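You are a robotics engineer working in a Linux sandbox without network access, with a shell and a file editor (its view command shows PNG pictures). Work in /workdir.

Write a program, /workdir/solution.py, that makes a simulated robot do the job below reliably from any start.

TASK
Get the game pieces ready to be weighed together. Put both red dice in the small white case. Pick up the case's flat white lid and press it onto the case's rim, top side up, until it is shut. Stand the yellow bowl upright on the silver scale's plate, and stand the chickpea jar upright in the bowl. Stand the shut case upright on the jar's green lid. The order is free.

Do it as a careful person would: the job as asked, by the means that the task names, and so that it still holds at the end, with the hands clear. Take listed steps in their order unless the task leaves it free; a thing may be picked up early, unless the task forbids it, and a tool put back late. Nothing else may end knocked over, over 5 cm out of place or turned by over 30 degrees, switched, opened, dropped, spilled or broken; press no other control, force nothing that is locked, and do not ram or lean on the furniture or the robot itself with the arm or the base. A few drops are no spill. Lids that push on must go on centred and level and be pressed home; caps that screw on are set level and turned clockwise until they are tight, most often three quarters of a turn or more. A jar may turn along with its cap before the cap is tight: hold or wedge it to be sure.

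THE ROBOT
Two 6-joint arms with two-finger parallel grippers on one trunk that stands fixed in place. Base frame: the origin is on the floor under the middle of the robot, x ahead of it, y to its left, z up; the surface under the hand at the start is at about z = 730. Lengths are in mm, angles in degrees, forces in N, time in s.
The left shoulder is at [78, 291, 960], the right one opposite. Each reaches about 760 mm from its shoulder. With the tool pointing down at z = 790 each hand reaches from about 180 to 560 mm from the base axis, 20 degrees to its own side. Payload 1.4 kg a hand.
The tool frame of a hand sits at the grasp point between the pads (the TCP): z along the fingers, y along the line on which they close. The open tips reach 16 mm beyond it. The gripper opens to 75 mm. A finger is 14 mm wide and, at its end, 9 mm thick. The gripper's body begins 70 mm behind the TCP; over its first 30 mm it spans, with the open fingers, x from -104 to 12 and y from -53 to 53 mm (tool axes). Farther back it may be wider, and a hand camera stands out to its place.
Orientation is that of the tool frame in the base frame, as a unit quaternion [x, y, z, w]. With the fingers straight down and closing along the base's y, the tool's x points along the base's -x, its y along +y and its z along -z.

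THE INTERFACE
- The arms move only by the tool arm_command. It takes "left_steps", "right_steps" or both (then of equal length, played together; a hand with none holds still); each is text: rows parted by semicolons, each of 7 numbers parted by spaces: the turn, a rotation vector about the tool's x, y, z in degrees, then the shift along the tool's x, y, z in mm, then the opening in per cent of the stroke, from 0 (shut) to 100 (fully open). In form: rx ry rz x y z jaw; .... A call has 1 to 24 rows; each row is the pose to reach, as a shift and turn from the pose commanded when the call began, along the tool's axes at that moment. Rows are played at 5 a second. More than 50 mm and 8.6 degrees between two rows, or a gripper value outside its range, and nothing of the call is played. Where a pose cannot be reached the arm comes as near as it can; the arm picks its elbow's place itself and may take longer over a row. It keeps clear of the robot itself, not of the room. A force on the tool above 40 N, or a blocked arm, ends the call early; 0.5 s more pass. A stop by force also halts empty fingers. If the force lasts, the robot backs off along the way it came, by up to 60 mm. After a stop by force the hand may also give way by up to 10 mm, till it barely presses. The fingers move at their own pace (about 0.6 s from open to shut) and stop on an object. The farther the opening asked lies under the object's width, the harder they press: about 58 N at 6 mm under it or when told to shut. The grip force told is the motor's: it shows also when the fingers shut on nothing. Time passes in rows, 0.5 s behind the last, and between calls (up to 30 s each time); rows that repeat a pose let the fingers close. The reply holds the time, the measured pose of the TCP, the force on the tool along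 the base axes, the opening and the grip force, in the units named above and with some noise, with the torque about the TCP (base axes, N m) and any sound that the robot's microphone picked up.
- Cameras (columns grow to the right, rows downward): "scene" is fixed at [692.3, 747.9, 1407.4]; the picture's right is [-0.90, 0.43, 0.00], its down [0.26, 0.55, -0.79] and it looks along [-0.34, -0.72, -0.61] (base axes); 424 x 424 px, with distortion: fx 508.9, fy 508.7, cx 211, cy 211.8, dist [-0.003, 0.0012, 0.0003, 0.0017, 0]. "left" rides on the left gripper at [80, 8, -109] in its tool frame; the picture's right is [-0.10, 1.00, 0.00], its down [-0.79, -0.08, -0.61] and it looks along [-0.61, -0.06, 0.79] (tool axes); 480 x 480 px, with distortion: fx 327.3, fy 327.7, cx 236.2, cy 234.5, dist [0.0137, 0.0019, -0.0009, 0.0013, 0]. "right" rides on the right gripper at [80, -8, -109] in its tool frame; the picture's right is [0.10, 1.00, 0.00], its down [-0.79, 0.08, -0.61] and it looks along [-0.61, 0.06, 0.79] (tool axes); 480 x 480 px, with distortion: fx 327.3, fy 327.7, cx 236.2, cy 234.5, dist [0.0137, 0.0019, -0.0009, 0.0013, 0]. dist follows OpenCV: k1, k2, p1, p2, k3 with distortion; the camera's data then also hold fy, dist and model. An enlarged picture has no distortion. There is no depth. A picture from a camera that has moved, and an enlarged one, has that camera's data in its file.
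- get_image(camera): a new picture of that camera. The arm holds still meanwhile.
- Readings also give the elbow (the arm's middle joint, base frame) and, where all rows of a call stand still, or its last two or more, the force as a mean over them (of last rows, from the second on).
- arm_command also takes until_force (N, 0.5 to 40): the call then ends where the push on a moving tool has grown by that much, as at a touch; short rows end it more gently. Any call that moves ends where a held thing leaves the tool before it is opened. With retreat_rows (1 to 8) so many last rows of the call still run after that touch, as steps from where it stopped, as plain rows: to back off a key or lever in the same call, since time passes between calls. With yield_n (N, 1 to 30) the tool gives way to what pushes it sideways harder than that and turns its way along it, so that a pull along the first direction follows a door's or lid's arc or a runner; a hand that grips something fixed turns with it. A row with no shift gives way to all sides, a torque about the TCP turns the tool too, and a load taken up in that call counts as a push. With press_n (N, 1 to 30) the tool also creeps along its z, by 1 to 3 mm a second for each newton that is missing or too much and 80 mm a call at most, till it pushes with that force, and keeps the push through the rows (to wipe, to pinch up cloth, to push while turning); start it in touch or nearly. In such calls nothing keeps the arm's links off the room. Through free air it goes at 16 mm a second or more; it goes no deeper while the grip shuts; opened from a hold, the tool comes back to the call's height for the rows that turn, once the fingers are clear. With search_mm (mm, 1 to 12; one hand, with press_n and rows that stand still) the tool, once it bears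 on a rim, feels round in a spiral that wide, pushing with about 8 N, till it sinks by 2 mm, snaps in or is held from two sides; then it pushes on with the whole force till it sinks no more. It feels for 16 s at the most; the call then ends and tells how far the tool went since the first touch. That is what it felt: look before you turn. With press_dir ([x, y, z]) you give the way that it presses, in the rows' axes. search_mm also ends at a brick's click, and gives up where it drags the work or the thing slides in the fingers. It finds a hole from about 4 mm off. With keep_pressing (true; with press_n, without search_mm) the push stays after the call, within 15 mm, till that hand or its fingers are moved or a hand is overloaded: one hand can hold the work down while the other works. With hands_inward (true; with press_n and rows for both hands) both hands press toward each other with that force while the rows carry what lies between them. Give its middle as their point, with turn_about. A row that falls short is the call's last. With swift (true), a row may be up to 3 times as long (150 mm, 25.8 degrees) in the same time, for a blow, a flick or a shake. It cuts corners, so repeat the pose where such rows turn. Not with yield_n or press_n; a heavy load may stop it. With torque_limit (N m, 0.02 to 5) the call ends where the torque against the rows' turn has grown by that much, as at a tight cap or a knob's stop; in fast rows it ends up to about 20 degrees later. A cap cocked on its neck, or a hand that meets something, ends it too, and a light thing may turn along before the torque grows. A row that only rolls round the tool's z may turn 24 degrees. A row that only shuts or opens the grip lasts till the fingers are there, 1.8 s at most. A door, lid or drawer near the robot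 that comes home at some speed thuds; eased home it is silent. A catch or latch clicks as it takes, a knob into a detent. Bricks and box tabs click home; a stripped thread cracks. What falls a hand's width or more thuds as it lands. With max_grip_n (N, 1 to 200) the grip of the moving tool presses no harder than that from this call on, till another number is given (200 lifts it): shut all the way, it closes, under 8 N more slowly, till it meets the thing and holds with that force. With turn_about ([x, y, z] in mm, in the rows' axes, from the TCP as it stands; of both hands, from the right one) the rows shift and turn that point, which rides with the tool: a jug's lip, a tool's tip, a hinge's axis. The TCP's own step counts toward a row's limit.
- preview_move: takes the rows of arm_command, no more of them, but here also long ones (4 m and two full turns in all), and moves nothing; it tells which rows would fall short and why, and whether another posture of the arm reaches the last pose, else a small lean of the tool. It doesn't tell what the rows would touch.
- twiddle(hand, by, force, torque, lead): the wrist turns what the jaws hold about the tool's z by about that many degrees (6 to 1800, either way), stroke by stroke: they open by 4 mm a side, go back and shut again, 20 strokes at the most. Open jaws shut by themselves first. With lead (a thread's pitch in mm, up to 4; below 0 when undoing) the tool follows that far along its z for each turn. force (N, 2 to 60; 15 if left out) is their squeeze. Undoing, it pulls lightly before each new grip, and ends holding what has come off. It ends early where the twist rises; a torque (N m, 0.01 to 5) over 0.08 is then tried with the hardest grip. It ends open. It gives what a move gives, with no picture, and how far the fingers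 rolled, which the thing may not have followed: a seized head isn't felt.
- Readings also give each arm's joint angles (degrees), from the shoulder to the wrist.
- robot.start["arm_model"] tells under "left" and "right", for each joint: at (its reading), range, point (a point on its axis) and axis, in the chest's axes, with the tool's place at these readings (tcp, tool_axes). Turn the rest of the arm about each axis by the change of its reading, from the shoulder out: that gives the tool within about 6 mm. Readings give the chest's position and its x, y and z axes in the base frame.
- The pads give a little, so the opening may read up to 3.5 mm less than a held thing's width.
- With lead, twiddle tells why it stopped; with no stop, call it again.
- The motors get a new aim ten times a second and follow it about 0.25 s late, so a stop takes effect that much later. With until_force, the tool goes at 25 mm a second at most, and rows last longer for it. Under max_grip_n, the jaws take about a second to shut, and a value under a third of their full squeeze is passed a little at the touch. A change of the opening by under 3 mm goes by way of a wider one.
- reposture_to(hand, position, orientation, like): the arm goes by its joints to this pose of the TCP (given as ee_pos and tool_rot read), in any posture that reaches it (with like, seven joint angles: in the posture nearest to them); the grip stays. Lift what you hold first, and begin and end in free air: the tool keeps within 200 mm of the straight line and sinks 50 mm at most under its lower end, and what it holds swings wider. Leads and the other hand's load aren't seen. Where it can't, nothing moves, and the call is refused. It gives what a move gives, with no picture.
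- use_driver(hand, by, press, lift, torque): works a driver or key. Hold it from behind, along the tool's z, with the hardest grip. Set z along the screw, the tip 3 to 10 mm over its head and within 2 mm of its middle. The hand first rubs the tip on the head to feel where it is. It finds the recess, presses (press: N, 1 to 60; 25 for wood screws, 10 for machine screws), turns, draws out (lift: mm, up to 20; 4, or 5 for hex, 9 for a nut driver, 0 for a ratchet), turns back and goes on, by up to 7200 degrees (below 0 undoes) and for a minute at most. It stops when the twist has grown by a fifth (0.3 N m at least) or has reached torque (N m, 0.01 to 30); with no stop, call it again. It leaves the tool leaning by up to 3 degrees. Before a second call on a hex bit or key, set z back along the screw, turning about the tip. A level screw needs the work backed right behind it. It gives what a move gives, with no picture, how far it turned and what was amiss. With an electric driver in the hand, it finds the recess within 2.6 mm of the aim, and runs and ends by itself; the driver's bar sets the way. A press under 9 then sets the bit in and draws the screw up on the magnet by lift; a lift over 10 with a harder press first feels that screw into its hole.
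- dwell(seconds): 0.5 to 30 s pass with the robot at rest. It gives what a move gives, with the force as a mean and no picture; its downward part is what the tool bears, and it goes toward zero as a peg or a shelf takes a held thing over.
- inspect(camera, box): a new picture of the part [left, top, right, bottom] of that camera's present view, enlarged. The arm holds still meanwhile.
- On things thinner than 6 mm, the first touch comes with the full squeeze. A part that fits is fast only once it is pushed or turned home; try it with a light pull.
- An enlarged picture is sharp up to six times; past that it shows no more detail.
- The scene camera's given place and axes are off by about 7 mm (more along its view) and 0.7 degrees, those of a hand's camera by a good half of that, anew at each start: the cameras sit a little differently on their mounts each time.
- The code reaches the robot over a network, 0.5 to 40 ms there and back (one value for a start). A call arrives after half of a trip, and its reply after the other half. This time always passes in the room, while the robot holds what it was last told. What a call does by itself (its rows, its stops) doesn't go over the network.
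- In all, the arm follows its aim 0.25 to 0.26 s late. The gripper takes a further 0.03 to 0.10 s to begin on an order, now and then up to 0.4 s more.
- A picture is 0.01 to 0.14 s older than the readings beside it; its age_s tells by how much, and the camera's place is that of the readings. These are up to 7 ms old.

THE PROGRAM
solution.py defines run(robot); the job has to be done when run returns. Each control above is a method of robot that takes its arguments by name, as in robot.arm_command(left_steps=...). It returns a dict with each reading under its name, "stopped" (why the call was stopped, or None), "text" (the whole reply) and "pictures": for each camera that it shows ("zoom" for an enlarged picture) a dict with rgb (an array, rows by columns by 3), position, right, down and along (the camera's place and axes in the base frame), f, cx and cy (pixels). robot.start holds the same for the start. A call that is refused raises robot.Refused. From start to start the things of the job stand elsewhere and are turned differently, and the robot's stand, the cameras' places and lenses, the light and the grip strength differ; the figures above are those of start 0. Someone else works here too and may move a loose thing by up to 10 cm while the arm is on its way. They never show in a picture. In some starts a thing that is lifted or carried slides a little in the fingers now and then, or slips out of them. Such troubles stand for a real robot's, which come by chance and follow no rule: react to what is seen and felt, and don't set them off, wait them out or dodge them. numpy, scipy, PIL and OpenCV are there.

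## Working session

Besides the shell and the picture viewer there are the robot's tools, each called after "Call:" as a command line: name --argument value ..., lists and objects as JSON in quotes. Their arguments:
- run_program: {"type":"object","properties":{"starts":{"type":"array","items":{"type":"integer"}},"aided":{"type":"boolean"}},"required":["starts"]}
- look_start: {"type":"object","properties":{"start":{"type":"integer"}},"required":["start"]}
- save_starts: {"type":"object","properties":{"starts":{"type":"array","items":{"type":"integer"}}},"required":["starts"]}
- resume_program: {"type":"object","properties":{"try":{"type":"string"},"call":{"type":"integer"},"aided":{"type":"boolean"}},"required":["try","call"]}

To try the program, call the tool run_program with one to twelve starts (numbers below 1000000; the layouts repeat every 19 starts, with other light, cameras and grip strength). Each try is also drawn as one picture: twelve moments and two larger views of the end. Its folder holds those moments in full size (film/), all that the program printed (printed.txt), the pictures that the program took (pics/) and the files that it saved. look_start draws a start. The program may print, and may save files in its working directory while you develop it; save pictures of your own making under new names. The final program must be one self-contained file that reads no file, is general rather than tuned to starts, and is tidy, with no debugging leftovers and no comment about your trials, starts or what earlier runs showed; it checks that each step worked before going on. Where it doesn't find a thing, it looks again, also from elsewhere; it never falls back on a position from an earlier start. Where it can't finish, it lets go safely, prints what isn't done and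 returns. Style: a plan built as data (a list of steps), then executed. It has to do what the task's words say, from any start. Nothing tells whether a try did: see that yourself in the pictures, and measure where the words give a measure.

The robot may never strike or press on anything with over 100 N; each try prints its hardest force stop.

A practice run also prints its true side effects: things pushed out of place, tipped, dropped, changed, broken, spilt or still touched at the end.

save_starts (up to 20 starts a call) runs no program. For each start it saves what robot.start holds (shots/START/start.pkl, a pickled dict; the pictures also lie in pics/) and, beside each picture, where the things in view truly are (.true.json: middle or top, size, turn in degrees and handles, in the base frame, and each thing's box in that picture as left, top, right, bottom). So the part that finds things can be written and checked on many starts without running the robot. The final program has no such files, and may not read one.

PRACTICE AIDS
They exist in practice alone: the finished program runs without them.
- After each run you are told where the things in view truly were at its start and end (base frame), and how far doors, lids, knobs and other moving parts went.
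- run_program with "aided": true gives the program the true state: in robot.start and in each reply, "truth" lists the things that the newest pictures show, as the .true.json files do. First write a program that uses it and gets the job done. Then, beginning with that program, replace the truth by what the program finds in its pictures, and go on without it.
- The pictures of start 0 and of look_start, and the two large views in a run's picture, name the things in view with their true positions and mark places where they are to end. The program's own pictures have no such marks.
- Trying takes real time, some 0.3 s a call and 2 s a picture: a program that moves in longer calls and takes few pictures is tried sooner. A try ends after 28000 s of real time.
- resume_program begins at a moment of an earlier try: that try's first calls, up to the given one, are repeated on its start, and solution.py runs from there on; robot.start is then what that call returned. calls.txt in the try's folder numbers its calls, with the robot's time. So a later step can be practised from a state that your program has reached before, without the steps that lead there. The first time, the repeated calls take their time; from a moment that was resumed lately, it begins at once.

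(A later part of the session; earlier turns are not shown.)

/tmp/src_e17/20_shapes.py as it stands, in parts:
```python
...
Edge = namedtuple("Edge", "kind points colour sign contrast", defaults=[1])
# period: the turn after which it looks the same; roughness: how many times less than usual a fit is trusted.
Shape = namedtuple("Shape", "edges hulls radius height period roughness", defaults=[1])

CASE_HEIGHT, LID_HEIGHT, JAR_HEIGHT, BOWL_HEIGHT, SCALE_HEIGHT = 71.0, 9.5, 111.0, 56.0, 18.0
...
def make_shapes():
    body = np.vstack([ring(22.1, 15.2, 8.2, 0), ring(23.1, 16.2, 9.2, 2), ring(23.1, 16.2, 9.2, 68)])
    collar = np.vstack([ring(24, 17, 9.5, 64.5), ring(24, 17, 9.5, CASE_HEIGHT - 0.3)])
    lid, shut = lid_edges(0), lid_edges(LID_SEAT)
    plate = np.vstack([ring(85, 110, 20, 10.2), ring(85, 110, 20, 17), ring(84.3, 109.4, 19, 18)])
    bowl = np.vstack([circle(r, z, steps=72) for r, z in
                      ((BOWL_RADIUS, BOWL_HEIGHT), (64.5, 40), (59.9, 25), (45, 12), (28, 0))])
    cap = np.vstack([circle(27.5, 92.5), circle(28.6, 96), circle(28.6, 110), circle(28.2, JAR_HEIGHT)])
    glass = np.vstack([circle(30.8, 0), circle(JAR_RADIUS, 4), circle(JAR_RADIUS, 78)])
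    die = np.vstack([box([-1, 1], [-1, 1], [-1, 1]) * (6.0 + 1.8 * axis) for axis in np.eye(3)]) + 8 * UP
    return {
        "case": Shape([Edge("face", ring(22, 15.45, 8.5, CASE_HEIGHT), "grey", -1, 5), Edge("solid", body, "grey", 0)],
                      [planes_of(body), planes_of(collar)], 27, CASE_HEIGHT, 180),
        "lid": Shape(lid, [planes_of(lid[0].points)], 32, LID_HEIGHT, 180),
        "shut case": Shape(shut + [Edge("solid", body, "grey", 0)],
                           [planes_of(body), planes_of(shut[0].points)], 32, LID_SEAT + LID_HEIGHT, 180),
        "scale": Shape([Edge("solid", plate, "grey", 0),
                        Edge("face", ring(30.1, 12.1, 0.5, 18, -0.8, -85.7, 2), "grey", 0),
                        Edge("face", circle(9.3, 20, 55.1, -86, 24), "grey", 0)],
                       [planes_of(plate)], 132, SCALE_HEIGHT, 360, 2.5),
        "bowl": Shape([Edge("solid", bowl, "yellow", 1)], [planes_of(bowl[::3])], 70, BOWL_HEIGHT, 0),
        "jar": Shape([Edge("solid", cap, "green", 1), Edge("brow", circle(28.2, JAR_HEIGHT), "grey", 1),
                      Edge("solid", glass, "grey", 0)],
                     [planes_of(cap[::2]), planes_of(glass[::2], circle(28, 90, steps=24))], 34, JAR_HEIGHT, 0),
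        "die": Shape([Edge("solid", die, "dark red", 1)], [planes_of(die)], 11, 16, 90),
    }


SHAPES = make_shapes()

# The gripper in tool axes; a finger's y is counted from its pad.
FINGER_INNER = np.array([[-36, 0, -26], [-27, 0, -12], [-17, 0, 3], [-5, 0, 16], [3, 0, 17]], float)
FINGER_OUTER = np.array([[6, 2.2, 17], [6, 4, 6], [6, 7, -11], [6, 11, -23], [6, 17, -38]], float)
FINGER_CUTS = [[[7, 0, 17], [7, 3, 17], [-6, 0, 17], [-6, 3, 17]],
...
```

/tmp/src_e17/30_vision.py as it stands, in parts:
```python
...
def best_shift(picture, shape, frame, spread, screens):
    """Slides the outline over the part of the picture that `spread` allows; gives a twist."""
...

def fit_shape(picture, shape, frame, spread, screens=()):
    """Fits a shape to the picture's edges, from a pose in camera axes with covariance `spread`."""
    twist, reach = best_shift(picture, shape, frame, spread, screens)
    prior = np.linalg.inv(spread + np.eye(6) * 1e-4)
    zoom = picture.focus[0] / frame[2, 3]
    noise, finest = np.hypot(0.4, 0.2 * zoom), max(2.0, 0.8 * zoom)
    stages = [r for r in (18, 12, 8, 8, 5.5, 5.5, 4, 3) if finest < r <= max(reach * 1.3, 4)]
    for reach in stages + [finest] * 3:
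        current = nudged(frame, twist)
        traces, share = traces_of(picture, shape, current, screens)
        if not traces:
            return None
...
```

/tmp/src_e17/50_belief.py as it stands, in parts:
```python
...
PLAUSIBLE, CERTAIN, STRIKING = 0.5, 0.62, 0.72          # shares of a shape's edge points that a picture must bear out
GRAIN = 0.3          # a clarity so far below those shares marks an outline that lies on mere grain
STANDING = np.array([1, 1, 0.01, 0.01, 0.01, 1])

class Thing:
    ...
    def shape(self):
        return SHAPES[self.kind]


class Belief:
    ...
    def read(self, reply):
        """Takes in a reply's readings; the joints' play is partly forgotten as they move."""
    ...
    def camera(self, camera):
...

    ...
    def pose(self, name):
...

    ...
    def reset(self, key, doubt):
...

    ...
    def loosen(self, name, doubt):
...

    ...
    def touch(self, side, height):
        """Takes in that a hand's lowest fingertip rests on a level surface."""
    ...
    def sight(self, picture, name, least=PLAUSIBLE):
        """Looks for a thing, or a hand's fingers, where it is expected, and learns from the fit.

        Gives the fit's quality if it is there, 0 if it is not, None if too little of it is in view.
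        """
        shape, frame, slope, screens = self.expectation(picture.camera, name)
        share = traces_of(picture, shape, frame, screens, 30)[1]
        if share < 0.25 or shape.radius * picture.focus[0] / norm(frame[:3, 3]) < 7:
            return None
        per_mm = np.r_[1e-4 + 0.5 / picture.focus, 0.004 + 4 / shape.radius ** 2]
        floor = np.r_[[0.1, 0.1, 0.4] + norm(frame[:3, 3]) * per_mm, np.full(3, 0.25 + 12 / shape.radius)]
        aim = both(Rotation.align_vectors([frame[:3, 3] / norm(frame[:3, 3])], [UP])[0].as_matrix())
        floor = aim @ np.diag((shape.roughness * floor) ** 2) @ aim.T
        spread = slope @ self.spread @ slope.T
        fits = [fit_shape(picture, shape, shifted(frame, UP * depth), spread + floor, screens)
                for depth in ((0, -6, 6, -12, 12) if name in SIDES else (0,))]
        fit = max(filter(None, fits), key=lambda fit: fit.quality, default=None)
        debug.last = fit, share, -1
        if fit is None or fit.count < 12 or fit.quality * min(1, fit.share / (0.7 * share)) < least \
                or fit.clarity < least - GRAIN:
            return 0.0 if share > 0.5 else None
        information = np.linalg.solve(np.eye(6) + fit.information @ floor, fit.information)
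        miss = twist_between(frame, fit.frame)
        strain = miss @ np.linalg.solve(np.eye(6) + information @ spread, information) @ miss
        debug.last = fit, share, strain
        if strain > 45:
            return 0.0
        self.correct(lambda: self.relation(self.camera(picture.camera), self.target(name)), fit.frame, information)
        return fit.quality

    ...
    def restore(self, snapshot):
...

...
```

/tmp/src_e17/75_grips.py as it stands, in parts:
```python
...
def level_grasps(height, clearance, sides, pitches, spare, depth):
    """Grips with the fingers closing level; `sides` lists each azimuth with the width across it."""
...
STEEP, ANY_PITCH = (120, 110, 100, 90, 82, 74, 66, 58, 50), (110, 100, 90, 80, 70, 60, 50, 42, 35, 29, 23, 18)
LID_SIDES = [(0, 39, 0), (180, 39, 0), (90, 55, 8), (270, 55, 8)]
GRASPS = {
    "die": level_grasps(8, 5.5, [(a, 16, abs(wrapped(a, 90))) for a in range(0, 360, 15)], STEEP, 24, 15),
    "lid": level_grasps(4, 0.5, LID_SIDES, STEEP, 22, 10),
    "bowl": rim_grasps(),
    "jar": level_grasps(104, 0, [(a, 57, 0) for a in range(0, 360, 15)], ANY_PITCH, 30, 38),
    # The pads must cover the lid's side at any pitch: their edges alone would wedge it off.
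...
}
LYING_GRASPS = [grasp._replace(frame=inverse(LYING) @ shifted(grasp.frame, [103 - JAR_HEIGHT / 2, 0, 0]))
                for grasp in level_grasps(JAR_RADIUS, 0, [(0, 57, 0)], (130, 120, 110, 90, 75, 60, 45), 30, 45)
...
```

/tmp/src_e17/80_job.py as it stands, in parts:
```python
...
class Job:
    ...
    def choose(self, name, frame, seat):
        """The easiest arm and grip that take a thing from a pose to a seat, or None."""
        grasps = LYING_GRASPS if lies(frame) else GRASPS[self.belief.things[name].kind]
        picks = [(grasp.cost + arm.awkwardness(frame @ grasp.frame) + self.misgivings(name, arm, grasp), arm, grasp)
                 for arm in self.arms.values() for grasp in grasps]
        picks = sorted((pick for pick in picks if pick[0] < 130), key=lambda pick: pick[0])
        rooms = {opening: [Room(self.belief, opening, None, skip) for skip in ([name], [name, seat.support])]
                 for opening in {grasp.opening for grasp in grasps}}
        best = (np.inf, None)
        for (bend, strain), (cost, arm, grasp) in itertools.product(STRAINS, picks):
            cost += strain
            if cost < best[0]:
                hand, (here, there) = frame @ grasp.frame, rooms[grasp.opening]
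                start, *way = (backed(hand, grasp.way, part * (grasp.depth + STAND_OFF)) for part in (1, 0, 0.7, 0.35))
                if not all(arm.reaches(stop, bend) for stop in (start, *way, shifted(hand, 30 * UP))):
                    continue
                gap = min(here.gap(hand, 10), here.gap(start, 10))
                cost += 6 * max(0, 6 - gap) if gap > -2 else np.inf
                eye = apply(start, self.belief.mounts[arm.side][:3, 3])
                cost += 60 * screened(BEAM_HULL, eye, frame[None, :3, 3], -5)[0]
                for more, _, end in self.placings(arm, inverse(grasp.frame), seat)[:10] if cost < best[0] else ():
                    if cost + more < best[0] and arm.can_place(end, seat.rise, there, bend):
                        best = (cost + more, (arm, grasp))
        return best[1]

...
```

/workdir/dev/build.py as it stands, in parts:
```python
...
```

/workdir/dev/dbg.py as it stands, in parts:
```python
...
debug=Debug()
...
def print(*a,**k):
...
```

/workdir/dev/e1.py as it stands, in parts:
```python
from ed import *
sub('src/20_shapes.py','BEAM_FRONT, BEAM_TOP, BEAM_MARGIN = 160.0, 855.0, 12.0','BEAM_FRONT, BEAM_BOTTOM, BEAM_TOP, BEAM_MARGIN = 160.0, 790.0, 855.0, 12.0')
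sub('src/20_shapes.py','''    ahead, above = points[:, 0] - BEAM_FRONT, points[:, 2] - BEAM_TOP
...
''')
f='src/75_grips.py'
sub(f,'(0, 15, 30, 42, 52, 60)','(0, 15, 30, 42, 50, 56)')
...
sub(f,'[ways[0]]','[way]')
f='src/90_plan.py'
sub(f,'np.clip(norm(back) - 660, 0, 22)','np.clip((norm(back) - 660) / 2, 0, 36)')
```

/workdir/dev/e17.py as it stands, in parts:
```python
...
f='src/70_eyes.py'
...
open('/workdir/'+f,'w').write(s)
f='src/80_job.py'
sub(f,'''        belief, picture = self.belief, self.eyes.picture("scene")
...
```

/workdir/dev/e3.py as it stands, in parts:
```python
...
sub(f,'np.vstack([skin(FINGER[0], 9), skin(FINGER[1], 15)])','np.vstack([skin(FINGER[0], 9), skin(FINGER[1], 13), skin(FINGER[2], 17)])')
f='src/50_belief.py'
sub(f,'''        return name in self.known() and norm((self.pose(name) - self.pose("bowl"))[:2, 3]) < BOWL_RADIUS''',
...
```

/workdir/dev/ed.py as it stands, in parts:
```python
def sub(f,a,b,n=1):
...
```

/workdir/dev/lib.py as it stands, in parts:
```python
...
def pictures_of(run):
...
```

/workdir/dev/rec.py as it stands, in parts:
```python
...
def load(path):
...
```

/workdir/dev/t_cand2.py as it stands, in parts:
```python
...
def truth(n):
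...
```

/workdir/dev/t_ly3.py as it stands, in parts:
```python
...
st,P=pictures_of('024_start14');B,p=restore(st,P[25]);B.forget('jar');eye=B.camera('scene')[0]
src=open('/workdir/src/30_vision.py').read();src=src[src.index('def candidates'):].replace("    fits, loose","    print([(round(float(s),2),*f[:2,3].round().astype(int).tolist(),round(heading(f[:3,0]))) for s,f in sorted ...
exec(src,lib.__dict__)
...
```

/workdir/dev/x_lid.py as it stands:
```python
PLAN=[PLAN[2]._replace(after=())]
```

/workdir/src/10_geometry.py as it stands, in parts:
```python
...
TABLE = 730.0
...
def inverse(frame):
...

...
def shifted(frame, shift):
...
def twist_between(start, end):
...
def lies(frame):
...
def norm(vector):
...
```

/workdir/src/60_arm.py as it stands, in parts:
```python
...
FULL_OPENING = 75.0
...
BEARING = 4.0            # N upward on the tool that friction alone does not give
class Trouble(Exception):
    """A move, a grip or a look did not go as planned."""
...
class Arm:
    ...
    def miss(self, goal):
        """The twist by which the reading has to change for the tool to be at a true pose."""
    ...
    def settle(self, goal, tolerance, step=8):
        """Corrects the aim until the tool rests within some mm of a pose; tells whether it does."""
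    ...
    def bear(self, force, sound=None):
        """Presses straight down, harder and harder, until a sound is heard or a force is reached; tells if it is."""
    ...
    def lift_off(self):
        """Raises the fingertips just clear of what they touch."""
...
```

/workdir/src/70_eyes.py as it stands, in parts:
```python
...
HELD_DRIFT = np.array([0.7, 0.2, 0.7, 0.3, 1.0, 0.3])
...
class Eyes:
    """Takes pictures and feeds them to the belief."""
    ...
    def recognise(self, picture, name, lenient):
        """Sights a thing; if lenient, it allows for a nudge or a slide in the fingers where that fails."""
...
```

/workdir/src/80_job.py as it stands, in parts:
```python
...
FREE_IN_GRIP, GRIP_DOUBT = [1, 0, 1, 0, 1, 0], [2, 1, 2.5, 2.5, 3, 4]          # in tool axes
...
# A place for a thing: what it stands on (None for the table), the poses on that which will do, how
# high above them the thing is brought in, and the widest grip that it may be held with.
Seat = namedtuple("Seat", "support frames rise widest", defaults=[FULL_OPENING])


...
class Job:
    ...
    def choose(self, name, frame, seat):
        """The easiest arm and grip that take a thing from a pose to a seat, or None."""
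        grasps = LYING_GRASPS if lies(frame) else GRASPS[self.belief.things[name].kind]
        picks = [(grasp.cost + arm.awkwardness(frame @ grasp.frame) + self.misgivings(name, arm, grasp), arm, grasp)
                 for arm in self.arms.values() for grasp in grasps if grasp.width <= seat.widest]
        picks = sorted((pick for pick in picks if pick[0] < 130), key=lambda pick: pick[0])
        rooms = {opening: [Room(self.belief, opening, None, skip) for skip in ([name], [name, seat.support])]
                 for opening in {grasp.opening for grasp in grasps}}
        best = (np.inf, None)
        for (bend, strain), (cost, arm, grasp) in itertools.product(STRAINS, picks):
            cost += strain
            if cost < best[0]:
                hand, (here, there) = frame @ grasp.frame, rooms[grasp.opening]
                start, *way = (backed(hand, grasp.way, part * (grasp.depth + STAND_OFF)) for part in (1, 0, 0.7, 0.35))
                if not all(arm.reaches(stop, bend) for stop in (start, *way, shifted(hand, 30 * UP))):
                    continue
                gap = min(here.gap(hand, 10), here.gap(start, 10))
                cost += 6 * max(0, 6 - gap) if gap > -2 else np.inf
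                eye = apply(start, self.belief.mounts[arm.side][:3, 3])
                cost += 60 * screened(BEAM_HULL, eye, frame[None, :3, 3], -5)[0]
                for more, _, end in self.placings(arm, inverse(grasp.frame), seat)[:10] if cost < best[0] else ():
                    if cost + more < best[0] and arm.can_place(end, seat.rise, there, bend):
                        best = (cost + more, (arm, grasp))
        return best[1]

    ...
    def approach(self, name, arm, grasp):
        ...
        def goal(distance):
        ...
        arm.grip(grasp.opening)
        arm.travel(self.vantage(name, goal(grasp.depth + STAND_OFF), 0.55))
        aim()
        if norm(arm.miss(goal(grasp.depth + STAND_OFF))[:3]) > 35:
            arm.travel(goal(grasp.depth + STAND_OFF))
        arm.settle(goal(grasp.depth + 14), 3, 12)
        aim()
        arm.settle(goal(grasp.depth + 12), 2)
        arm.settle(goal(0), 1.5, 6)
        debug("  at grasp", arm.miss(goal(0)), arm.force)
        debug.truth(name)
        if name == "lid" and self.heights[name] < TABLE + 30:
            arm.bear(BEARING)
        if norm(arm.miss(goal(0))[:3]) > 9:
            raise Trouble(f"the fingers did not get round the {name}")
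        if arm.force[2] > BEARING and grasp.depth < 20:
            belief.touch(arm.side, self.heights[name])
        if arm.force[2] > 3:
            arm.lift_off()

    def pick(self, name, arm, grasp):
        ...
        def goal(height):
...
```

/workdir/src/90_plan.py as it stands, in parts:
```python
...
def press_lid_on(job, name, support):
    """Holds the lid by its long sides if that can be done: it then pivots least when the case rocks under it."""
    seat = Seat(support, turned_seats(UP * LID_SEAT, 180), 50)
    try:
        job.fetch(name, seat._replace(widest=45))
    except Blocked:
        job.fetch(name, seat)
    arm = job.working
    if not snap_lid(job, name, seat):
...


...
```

```bash
cd /workdir; rm -rf /tmp/src_e18; cp -r src /tmp/src_e18; cd dev; cat > e18.py <<'E'
from ed import *
sub('src/30_vision.py','''def fit_shape(picture, shape, frame, spread, screens=()):
    """Fits a shape to the picture's edges, from a pose in camera axes with covariance `spread`."""
    twist, reach = best_shift(picture, shape, frame, spread, screens)
''','''def fit_shape(picture, shape, frame, spread, screens=(), start=None):
    """Fits a shape to the picture's edges, near a pose in camera axes with covariance `spread`.

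    It begins at the best shift of the outline, or else at the pose `start`.
    """
    twist, reach = best_shift(picture, shape, frame, spread, screens) if start is None \\
        else (twist_between(frame, start), 6)
''')
sub('src/50_belief.py','''        debug.last = fit, share, -1
''','''        if fit and fit.quality < STRIKING and shape is SHAPES["lid"]:
            hops = [fit_shape(picture, shape, frame, spread + floor, screens, shifted(fit.frame, hop)) for hop in HOPS]
            fit = max([fit, *(hop for hop in hops if hop and hop.quality > fit.quality + 0.08)], key=lambda f: f.quality)
        debug.last = fit, share, -1
''')
sub('src/50_belief.py','''STANDING = ''','''HOPS = [(0, 3.5, 0), (0, -3.5, 0)]          # the lid's edges lie side by side, so its outline may settle one edge off
STANDING = ''')
E
python3 e18.py; cat > t_lf6.py <<'E'
from lib import *
import multiprocessing as mp
S=pickle.load(open('/tmp/lidset.pkl','rb'));R=pickle.load(open('/tmp/lidres.pkl','rb'))
def one(i):
    run,j,st,e=S[i];B,p=restore(st,e);held=B.things['lid'].holder;res=R[i][3]
    if res[0][0]>=0.72:return None
    B.loosen('lid',HELD_DRIFT if held else 0.25*STANDING);q=B.sight(p,'lid',0.2);f,_,strain=debug.last
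    d=twist_between(res[0][2],inverse(B.camera(p.camera)[0])@B.pose('lid'))
    if f and abs(f.quality-res[0][0])>0.01:return f"{run} {j} {'H' if held else 's'} {res[0][0]:.2f} -> {f.quality:.2f} (best {max(r[0] for r in res):.2f}) strain {strain:.0f} {d.round(1)}"
with mp.Pool(2) as pool:
    for r in pool.map(one,range(len(S)),4):
        if r:print(r)
E
export OMP_NUM_THREADS=1 OPENBLAS_NUM_THREADS=1; time python3 t_lf6.py
```

```text
034_start164 42 s 0.58 -> 0.84 (best 0.86) strain 2 [-0.3  2.7  0.6 -0.4 -0.2  0.1]
035_start170 35 H 0.26 -> 0.51 (best 0.70) strain 8 [ 0.4  2.7  1.5  0.5  0.1 -0.1]
035_start78 36 s 0.53 -> 0.79 (best 0.79) strain 25 [-0.   1.9  0.6 -0.  -0.   0.1]
035_start82 15 H 0.51 -> 0.60 (best 0.63) strain 0 [ 0.4  2.2  0.8 -0.7  0.4  0.1]
real	0m52.940s
user	1m36.448s
sys	0m5.475s
```

```bash
cd /workdir/dev; cat > t_lf7.py <<'E'
from lib import *
import multiprocessing as mp,types
variant=sys.argv[1];piv,drift=float(sys.argv[2]),float(sys.argv[3])
sh=SHAPES['lid'];E=list(sh.edges)
if variant=='nobrow':E.pop(1)
if variant=='brow0':E[1]=E[1]._replace(sign=0)
if variant=='solid':E=E[:1]
SHAPES['lid']=sh._replace(edges=E);HELD_DRIFT[4]=drift
def one(f):
    run,st,ep=pickle.load(open(f,'rb'));side=ep[0][3]['belief']['things']['lid'][2];fr=[];qs=[]
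    B,p=restore(st,ep[0][1:]);d=list(GRIP_DOUBT);d[4]=piv;first=inverse(B.pose(side))@B.pose('lid');local=B.things['lid'].frame;B.reset('lid',d)
    Ey=Eyes.__new__(Eyes);Ey.belief=B;s=B.slots['lid'];x,C=B.state[s].copy(),B.spread[s,s].copy();m0=B.state[B.slots[side,'mount']].copy()
    for j,n,k,r in ep:
        if n=='arm_command' and r[side+'_ft_force'][2]>10:break
        if r['pictures'] and k['camera']==side:
            B,p=restore(st,(n,k,r));B.reset('lid',np.zeros(6));B.reset((side,'mount'),np.zeros(6));B.state[B.slots[side,'mount']]=m0;B.state[s]=x;B.spread[s,s]=C;Ey.belief=B
            v=Ey.recognise(p,'lid',n=='inspect');x,C=B.state[s].copy(),B.spread[s,s].copy()
            fr.append(twist_between(first,inverse(B.pose(side))@B.pose('lid')));qs.append(v or 0)
    return f[-7:-4],run,np.array(fr),np.array(qs)
with mp.Pool(2) as pool:R=pool.map(one,sorted(glob.glob('/tmp/eps/*.pkl')),2)
pickle.dump(R,open('/tmp/rep_'+'_'.join(sys.argv[1:])+'.pkl','wb'))
q=np.concatenate([r[3] for r in R]);P=np.concatenate([r[2][:,4] for r in R]);L=np.array([r[2][-1] for r in R])
J=np.concatenate([np.diff(r[2][1:],axis=0) for r in R])
print(sys.argv[1:],'fails',(q==0).sum(),'of',len(q),'q',np.percentile(q[q>0],[5,25,50]),'pivot sd',P.std().round(2),'max',np.abs(P).max().round(1),'last mean',L.mean(0),'sd',L.std(0),'jitter',J.std(0))
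E
export OMP_NUM_THREADS=1 OPENBLAS_NUM_THREADS=1; time (python3 t_lf7.py same 3 1; python3 t_lf7.py same 1.2 0.5; python3 t_lf7.py nobrow 1.2 0.5; python3 t_lf7.py brow0 1.2 0.5)
```

```text
['same', '3', '1'] fails 13 of 496 q [0.57 0.68 0.76] pivot sd 1.16 max 7.6 last mean [-1.11  0.01 -0.36  0.16 -0.52  0.15] sd [1.27 0.12 1.57 0.47 0.92 0.34] jitter [0.33 0.04 0.32 0.08 0.49 0.09]
['same', '1.2', '0.5'] fails 12 of 496 q [0.55 0.68 0.76] pivot sd 0.91 max 6.2 last mean [-1.03  0.   -0.39  0.13 -0.47  0.12] sd [1.24 0.12 1.6  0.52 0.81 0.31] jitter [0.29 0.04 0.32 0.09 0.26 0.09]
['nobrow', '1.2', '0.5'] fails 0 of 496 q [0.63 0.71 0.76] pivot sd 0.67 max 2.7 last mean [-1.07  0.02 -0.4   0.16 -0.19  0.15] sd [1.26 0.12 1.59 0.48 0.72 0.35] jitter [0.22 0.03 0.31 0.08 0.23 0.08]
['brow0', '1.2', '0.5'] fails 1 of 496 q [0.62 0.71 0.76] pivot sd 0.71 max 1.9 last mean [-1.05  0.01 -0.43  0.15 -0.25  0.16] sd [1.24 0.12 1.63 0.46 0.78 0.32] jitter [0.21 0.04 0.31 0.07 0.19 0.08]
real	6m20.491s
user	11m40.979s
sys	0m25.626s
```

```bash
cd /workdir/dev; cat > e19.py <<'E'
from ed import *
sub('src/50_belief.py','''        if fit and fit.quality < STRIKING and shape is SHAPES["lid"]:
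            hops = [fit_shape(picture, shape, frame, spread + floor, screens, shifted(fit.frame, hop)) for hop in HOPS]
            fit = max([fit, *(hop for hop in hops if hop and hop.quality > fit.quality + 0.08)], key=lambda f: f.quality)
''','''        if fit and fit.quality < STRIKING and shape.spacing:
            starts = [shifted(fit.frame, [0, sign * shape.spacing, 0]) for sign in (-1, 1)]
            fits = filter(None, (fit_shape(picture, shape, frame, spread + floor, screens, start) for start in starts))
            fit = max((other for other in fits if other.quality > fit.quality + 0.08),
                      key=lambda other: other.quality, default=fit)
''')
sub('src/50_belief.py','''HOPS = [(0, 3.5, 0), (0, -3.5, 0)]          # the lid's edges lie side by side, so its outline may settle one edge off
''','')
sub('src/50_belief.py','''        return SHAPES[self.kind]
''','''        return (SHADED_SHAPES if self.holder else SHAPES)[self.kind]
''')
sub('src/20_shapes.py','''# period: the turn after which it looks the same; roughness: how many times less than usual a fit is trusted.
Shape = namedtuple("Shape", "edges hulls radius height period roughness", defaults=[1])
''','''# period: the turn after which it looks the same; roughness: how many times less than usual a fit is trusted;
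# spacing: how far apart its edges show where they run side by side, so that a fit may settle one edge off.
Shape = namedtuple("Shape", "edges hulls radius height period roughness spacing", defaults=[1, 0])
''')
sub('src/20_shapes.py','''32, LID_HEIGHT, 180),''','''32, LID_HEIGHT, 180, spacing=3.5),''')
sub('src/20_shapes.py','''SHAPES = make_shapes()
''','''SHAPES = make_shapes()
# Under the hand that holds it, a thing's top may as well be darker than its side.
SHADED_SHAPES = {kind: shape._replace(edges=[edge._replace(sign=0) if edge.kind == "brow" else edge
                                             for edge in shape.edges]) for kind, shape in SHAPES.items()}
''')
E
python3 e19.py; cat > t_held.py <<'E'
# quality and pose of held jar / shut case with the signed and the unsigned brow
from lib import *
import multiprocessing as mp
def one(d):
    st,P=pictures_of(d.split('/')[-1]);out=[]
    for j,e in enumerate(P):
        b=e[2].get('belief')
        for n in ('jar','case'):
            if b and b['things'][n][2] and e[1]['camera']==b['things'][n][2]:
                r=[]
                for shapes in (SHAPES,dict(SH)):
                    globals()['SHADED_SHAPES']=shapes
                    B,p=restore(st,e);B.loosen(n,HELD_DRIFT);q=B.sight(p,n);r.append((-1 if q is None else q,B.pose(n)))
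                out.append((n,d[-12:],j,r[0][0],r[1][0],twist_between(r[0][1],r[1][1])))
    return out
SH=SHADED_SHAPES
with mp.Pool(2) as pool:R=sum(pool.map(one,sorted(glob.glob('/workdir/runs/03[34]_*'))),[])
for n in ('jar','case'):
    a=np.array([r[3:5] for r in R if r[0]==n]);D=np.array([r[5] for r in R if r[0]==n]);print(n,len(a),'none',(a<0).sum(0),'fail',(a==0).sum(0),'mean',[a[a[:,k]>0,k].mean().round(2) for k in (0,1)],'diff sd',D.std(0))
for r in R:
    if norm(r[5][:3])>2 or norm(r[5][3:])>2.5:print(*r[:3],round(r[3],2),round(r[4],2),r[5].round(1))
E
export OMP_NUM_THREADS=1 OPENBLAS_NUM_THREADS=1; time python3 t_held.py
```

```text
jar 78 none [0 0] fail [0 0] mean [np.float64(0.81), np.float64(0.81)] diff sd [0. 0. 0. 0. 0. 0.]
case 85 none [0 0] fail [6 6] mean [np.float64(0.7), np.float64(0.7)] diff sd [0. 0. 0. 0. 0. 0.]
real	0m59.301s
user	1m46.097s
sys	0m5.229s
```

```bash
cd /workdir/dev; sed -i "s/globals()\['SHADED_SHAPES'\]=shapes/sys.modules['lib'].SHADED_SHAPES=shapes/" t_held.py; export OMP_NUM_THREADS=1 OPENBLAS_NUM_THREADS=1; time python3 t_held.py
```

```text
jar 78 none [0 0] fail [0 0] mean [np.float64(0.81), np.float64(0.81)] diff sd [0.05 0.05 0.01 0.07 0.06 0.07]
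case 85 none [0 0] fail [27  6] mean [np.float64(0.72), np.float64(0.7)] diff sd [0.35 0.24 0.32 0.41 0.55 0.25]
real	1m10.916s
user	1m52.346s
sys	0m6.385s
```

```bash
cd /workdir/dev; export OMP_NUM_THREADS=1 OPENBLAS_NUM_THREADS=1; python3 t_lf7.py same 3 1; python3 t_lf7.py same 1.5 0.7
```

```text
['same', '3', '1'] fails 1 of 496 q [0.63 0.71 0.76] pivot sd 0.8 max 2.1 last mean [-1.06  0.02 -0.42  0.16 -0.34  0.17] sd [1.24 0.12 1.62 0.47 0.83 0.33] jitter [0.22 0.04 0.31 0.07 0.33 0.08]
['same', '1.5', '0.7'] fails 1 of 496 q [0.63 0.71 0.76] pivot sd 0.76 max 2.0 last mean [-1.05  0.01 -0.42  0.16 -0.29  0.16] sd [1.24 0.12 1.63 0.47 0.81 0.33] jitter [0.22 0.04 0.31 0.07 0.25 0.08]
```

```bash
cd /workdir/dev; cat > t_lid5.py <<'E'
import re,glob,collections,numpy as np
rows=[]
for f in sorted(glob.glob('/workdir/runs/02[2-9]_*/debug.txt')+glob.glob('/workdir/runs/03*/debug.txt')):
    t=open(f).read()
    for ep in t.split('pick lid ')[1:]:
        ep=re.split(r'pick |trouble',ep)[0]
        n=len(re.findall('rocked',ep))
        if not n:continue
        pol=ep[ep.index('[')+1:ep.index(']')].split();w=float(re.findall(r'width (\S+)',ep)[0])
        m=np.array(re.findall(r'at grasp \[(.*?)\]',ep)[0].split(),float)
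        rows.append((round(np.hypot(*m[:2]),1),n,'' if 'snap' in ep else 'F','W' if w>50 else 'n',round(60+float(pol[5])),int(float(pol[0])),f.split('/')[-2]))
rows.sort()
for lo,hi in ((0,1.5),(1.5,3),(3,4.5),(4.5,20)):
    print(lo,hi,' '.join(f"{r[1]}{r[2]}{r[3]}" for r in rows if lo<=r[0]<hi))
for r in rows[-12:]:print(r)
E
python3 t_lid5.py; grep -h "at grasp" ../runs/03[34]*/debug.txt | python3 -c "
import sys,re,numpy as np
a=np.array([re.findall(r'\[(.*?)\]',l)[0].split() for l in sys.stdin],float);print(len(a),np.percentile(np.hypot(a[:,0],a[:,1]),[50,75,90,97,100]))"
```

```text
0 1.5 1W 1n 1W 1n 1n 1n 2W 1W 1n 1n 2W 2W 5FW 1W 1W 1n 1n 1n 1n 2W 1W 1W 1W 1W 1W 1W 1n 1n 1n 1n 1n 1W 1W 1W 1W 1W 1n 1n 2W 3n 1W 1W 1W 1n 1n 1n 1n 2n 1W 1W 1n 1n 1n 1n 1n 1n 2W 4W 1W 1W 1n 1n 1n 1n 1n 3W 5FW 1W 1W 1W 1n 1n 1n 1n 1n 2n 3n 7W 1W 1n 1n 1n 1n 1n 1Fn 2W 2n 1W 1W 1W 1W 1W 1n 1n 1n 1n 2W 2n 2n 1W 1n 1n 1n 2n 2n 1W 1n 1n 1n 1n
1.5 3 1n 1n 1n 2n 1W 1n 1n 1n 2n 1W 1n 1n 2n
3 4.5 1n
4.5 20 3n 3Fn
(np.float64(1.8), 1, '', 'W', 90, 464, '027_start120')
(np.float64(1.9), 1, '', 'n', 74, 513, '023_start7')
(np.float64(1.9), 1, '', 'n', 82, 485, '032_start157')
(np.float64(2.1), 1, '', 'n', 82, 477, '031_start138')
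(np.float64(2.1), 2, '', 'n', 74, 512, '027_start121')
(np.float64(2.3), 1, '', 'W', 90, 436, '022_start2')
(np.float64(2.8), 1, '', 'n', 82, 477, '023_start5')
(np.float64(2.9), 1, '', 'n', 82, 484, '027_start126')
(np.float64(2.9), 2, '', 'n', 74, 515, '033_start111')
(np.float64(3.1), 1, '', 'n', 82, 484, '032_start145')
(np.float64(5.2), 3, '', 'n', 66, 482, '035_start170')
(np.float64(6.9), 3, 'F', 'n', 74, 492, '035_start78')
149 [0.85440037 1.11803399 1.34164079 1.612      3.26955654]
```

```bash
cd /workdir/dev; cat > e20.py <<'E'
from ed import *
sub('src/80_job.py','''# high above them the thing is brought in, and the widest grip that it may be held with.
Seat = namedtuple("Seat", "support frames rise widest", defaults=[FULL_OPENING])
''','''# high above them the thing is brought in, and the grips for it if not all will do.
Seat = namedtuple("Seat", "support frames rise grasps", defaults=[None])
''')
sub('src/80_job.py','''        grasps = LYING_GRASPS if lies(frame) else GRASPS[self.belief.things[name].kind]
''','''        grasps = LYING_GRASPS if lies(frame) else seat.grasps or GRASPS[self.belief.things[name].kind]
''')
sub('src/80_job.py','''for grasp in grasps if grasp.width <= seat.widest]''','''for grasp in grasps]''')
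sub('src/75_grips.py','''LYING_GRASPS =''','''# Held by its long sides, the lid pivots least when the case rocks under it; held steeply, it is seen best.
PRESSING_GRASPS = level_grasps(4, 0.5, LID_SIDES[:2], STEEP[:-1], 22, 10)
LYING_GRASPS =''')
sub('src/90_plan.py','''    """Holds the lid by its long sides if that can be done: it then pivots least when the case rocks under it."""
''','''    """Shuts the case, with a grip that suits the pressing if there is one."""
''')
sub('src/90_plan.py','seat._replace(widest=45)','seat._replace(grasps=PRESSING_GRASPS)')
sub('src/80_job.py','''        arm.settle(goal(0), 1.5, 6)
        debug("  at grasp", arm.miss(goal(0)), arm.force)
        debug.truth(name)
        if name == "lid" and self.heights[name] < TABLE + 30:
            arm.bear(BEARING)
        if norm(arm.miss(goal(0))[:3]) > 9:
            raise Trouble(f"the fingers did not get round the {name}")
        if arm.force[2] > BEARING and grasp.depth < 20:
            belief.touch(arm.side, self.heights[name])
        if arm.force[2] > 3:
            arm.lift_off()
''','''        for height in (0, 1.5):
            arm.settle(goal(height), 1.5, 6)
            debug("  at grasp", arm.miss(goal(0)), arm.force)
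            debug.truth(name)
            if name == "lid" and self.heights[name] < TABLE + 30:
                arm.bear(BEARING)
            if norm(arm.miss(goal(0))[:3]) > 9:
                raise Trouble(f"the fingers did not get round the {name}")
            if arm.force[2] > BEARING and grasp.depth < 20:
                belief.touch(arm.side, self.heights[name])
            if arm.force[2] > 3:
                arm.lift_off()
            if norm(arm.miss(goal(0))[:2]) < 3.5:
                return
''')
E
python3 e20.py; cat t_plan2.py; export OMP_NUM_THREADS=1 OPENBLAS_NUM_THREADS=1
```

```text
from lib import *
import time,json,types
ALLG=GRASPS['lid'];NARROW=[g for g in ALLG if g.width<45]
for s in eval(sys.argv[1]):
    st=pickle.load(open(f'/workdir/shots/{s}/start.pkl','rb'));J=Job(types.SimpleNamespace(start=st));B=J.belief;t0=time.time();tr=[]
    for f in glob.glob(f'/workdir/shots/{s}/pics/*.true.json'):
        x=json.load(open(f));tr+=[t for t in (x['things'] if isinstance(x,dict) else x) if not any(t['name']==u['name'] and t.get('centre')==u.get('centre') for u in tr)]
    for n,f in truth_poses(tr).items():B.put(n,f,STANDING);J.ground.append(f[:2,3])
    out=[];B.forget('die 1');B.forget('die 2')
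    def desc(c,seat,fr):
        a,g=c;p=a.polar(fr@g.frame);h=[h for _,k,h in J.placings(a,inverse(g.frame),seat) if a.reaches(h,10)][0];q=a.polar(h)
        return f"{a.side[0]} w{g.width} p{60+p[5]:.0f} {p[0]:.0f}/{p[3]:.0f}>{q[0]:.0f}/{q[3]:.0f} e{a.chain.solve(fr@g.frame,True)[2]:.0f},{a.chain.solve(h,True)[2]:.0f}"
    seat=Seat('case',turned_seats(UP*65,180),50)
    GRASPS['lid']=ALLG;out.append(desc(J.choose('lid',B.pose('lid'),seat),seat,B.pose('lid')))
    GRASPS['lid']=NARROW;c=J.choose('lid',B.pose('lid'),seat)
    if c:out.append(desc(c,seat,B.pose('lid')))
    else:
        for k,rest in enumerate(itertools.islice(J.rests('lid'),60)):
            GRASPS['lid']=NARROW;c=J.choose('lid',J.goals(rest)[0],seat);GRASPS['lid']=ALLG;f=c and J.choose('lid',B.pose('lid'),rest)
            if f:out.append(f'RELAY{k} {rest.frames[0][:2,3]} '+desc(f,rest,B.pose('lid'))+' THEN '+desc(c,seat,J.goals(rest)[0]));break
        else:out.append('FAIL')
    print(s,' | '.join(out),round(time.time()-t0),flush=True)
print(J.arms['left'].chain.range)
```

```bash
cd /workdir/dev; sed -i 's/NARROW=\[g for g in ALLG if g.width<45\]/NARROW=PRESSING_GRASPS/' t_plan2.py; export OMP_NUM_THREADS=1 OPENBLAS_NUM_THREADS=1; time python3 t_plan2.py "range(19)" | cut -c1-200
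```

```text
0 l w39 p90 482/69>456/-33 e56,55 | l w39 p90 482/69>456/-33 e56,55 0
1 r w39 p90 467/50>364/-32 e59,94 | r w39 p90 467/50>364/-32 e59,94 0
2 l w55 p90 453/-9>442/-20 e59,61 | RELAY0 [460.   0.] l w55 p90 453/-9>499/-53 e59,36 THEN r w39 p82 497/-37>356/-26 e53,106 1
3 l w55 p82 499/-26>460/-14 e51,68 | l w39 p82 500/64>462/76 e53,70 0
4 l w55 p82 471/-19>481/29 e67,57 | l w39 p82 473/72>482/-61 e69,59 0
5 r w39 p82 478/51>457/-14 e65,69 | r w39 p82 478/51>457/-14 e65,69 0
6 l w55 p90 467/-12>393/-16 e50,83 | RELAY0 [460.   0.] l w55 p82 465/-12>498/-53 e70,54 THEN r w39 p74 496/-37>499/-9 e69,65 1
7 l w55 p90 424/-13>435/-21 e73,65 | r w39 p74 515/-1>389/-24 e61,105 0
8 r w39 p90 445/-3>340/-15 e63,101 | r w39 p90 445/-3>340/-15 e63,101 0
9 r w39 p82 497/-2>416/-34 e52,86 | r w39 p82 497/-2>416/-34 e52,86 0
10 r w39 p90 454/45>370/6 e64,91 | r w39 p90 454/45>370/6 e64,91 0
11 r w39 p58 524/12>336/-68 e86,122 | r w39 p58 524/12>336/-68 e86,122 0
12 r w39 p82 485/3>350/13 e59,107 | r w39 p82 485/3>350/13 e59,107 0
13 l w55 p74 527/-32>506/-4 e52,61 | l w39 p74 529/58>510/86 e45,43 0
14 r w39 p58 581/15>471/-5 e60,102 | r w39 p58 581/15>471/-5 e60,102 0
15 l w55 p82 504/-28>474/14 e47,61 | l w39 p82 506/63>476/-76 e49,63 0
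16 r w39 p74 516/3>334/16 e61,121 | r w39 p74 516/3>334/16 e61,121 0
17 l w39 p90 487/67>400/-17 e53,80 | l w39 p90 487/67>400/-17 e53,80 0
18 l w55 p66 553/-27>464/-36 e55,89 | l w39 p58 556/64>465/55 e43,90 0
[[-148.  173.]
 [ -88.  118.]
 [   2.  175.]
 [ -88.   88.]
 [   2.  178.]
 [-118.  118.]]
real	0m28.204s
user	0m26.566s
sys	0m0.367s
```

```bash
cd /workdir; python3 dev/build.py dev/x_lid.py; python3 -m py_compile solution.py
```

```text
(no output)
```

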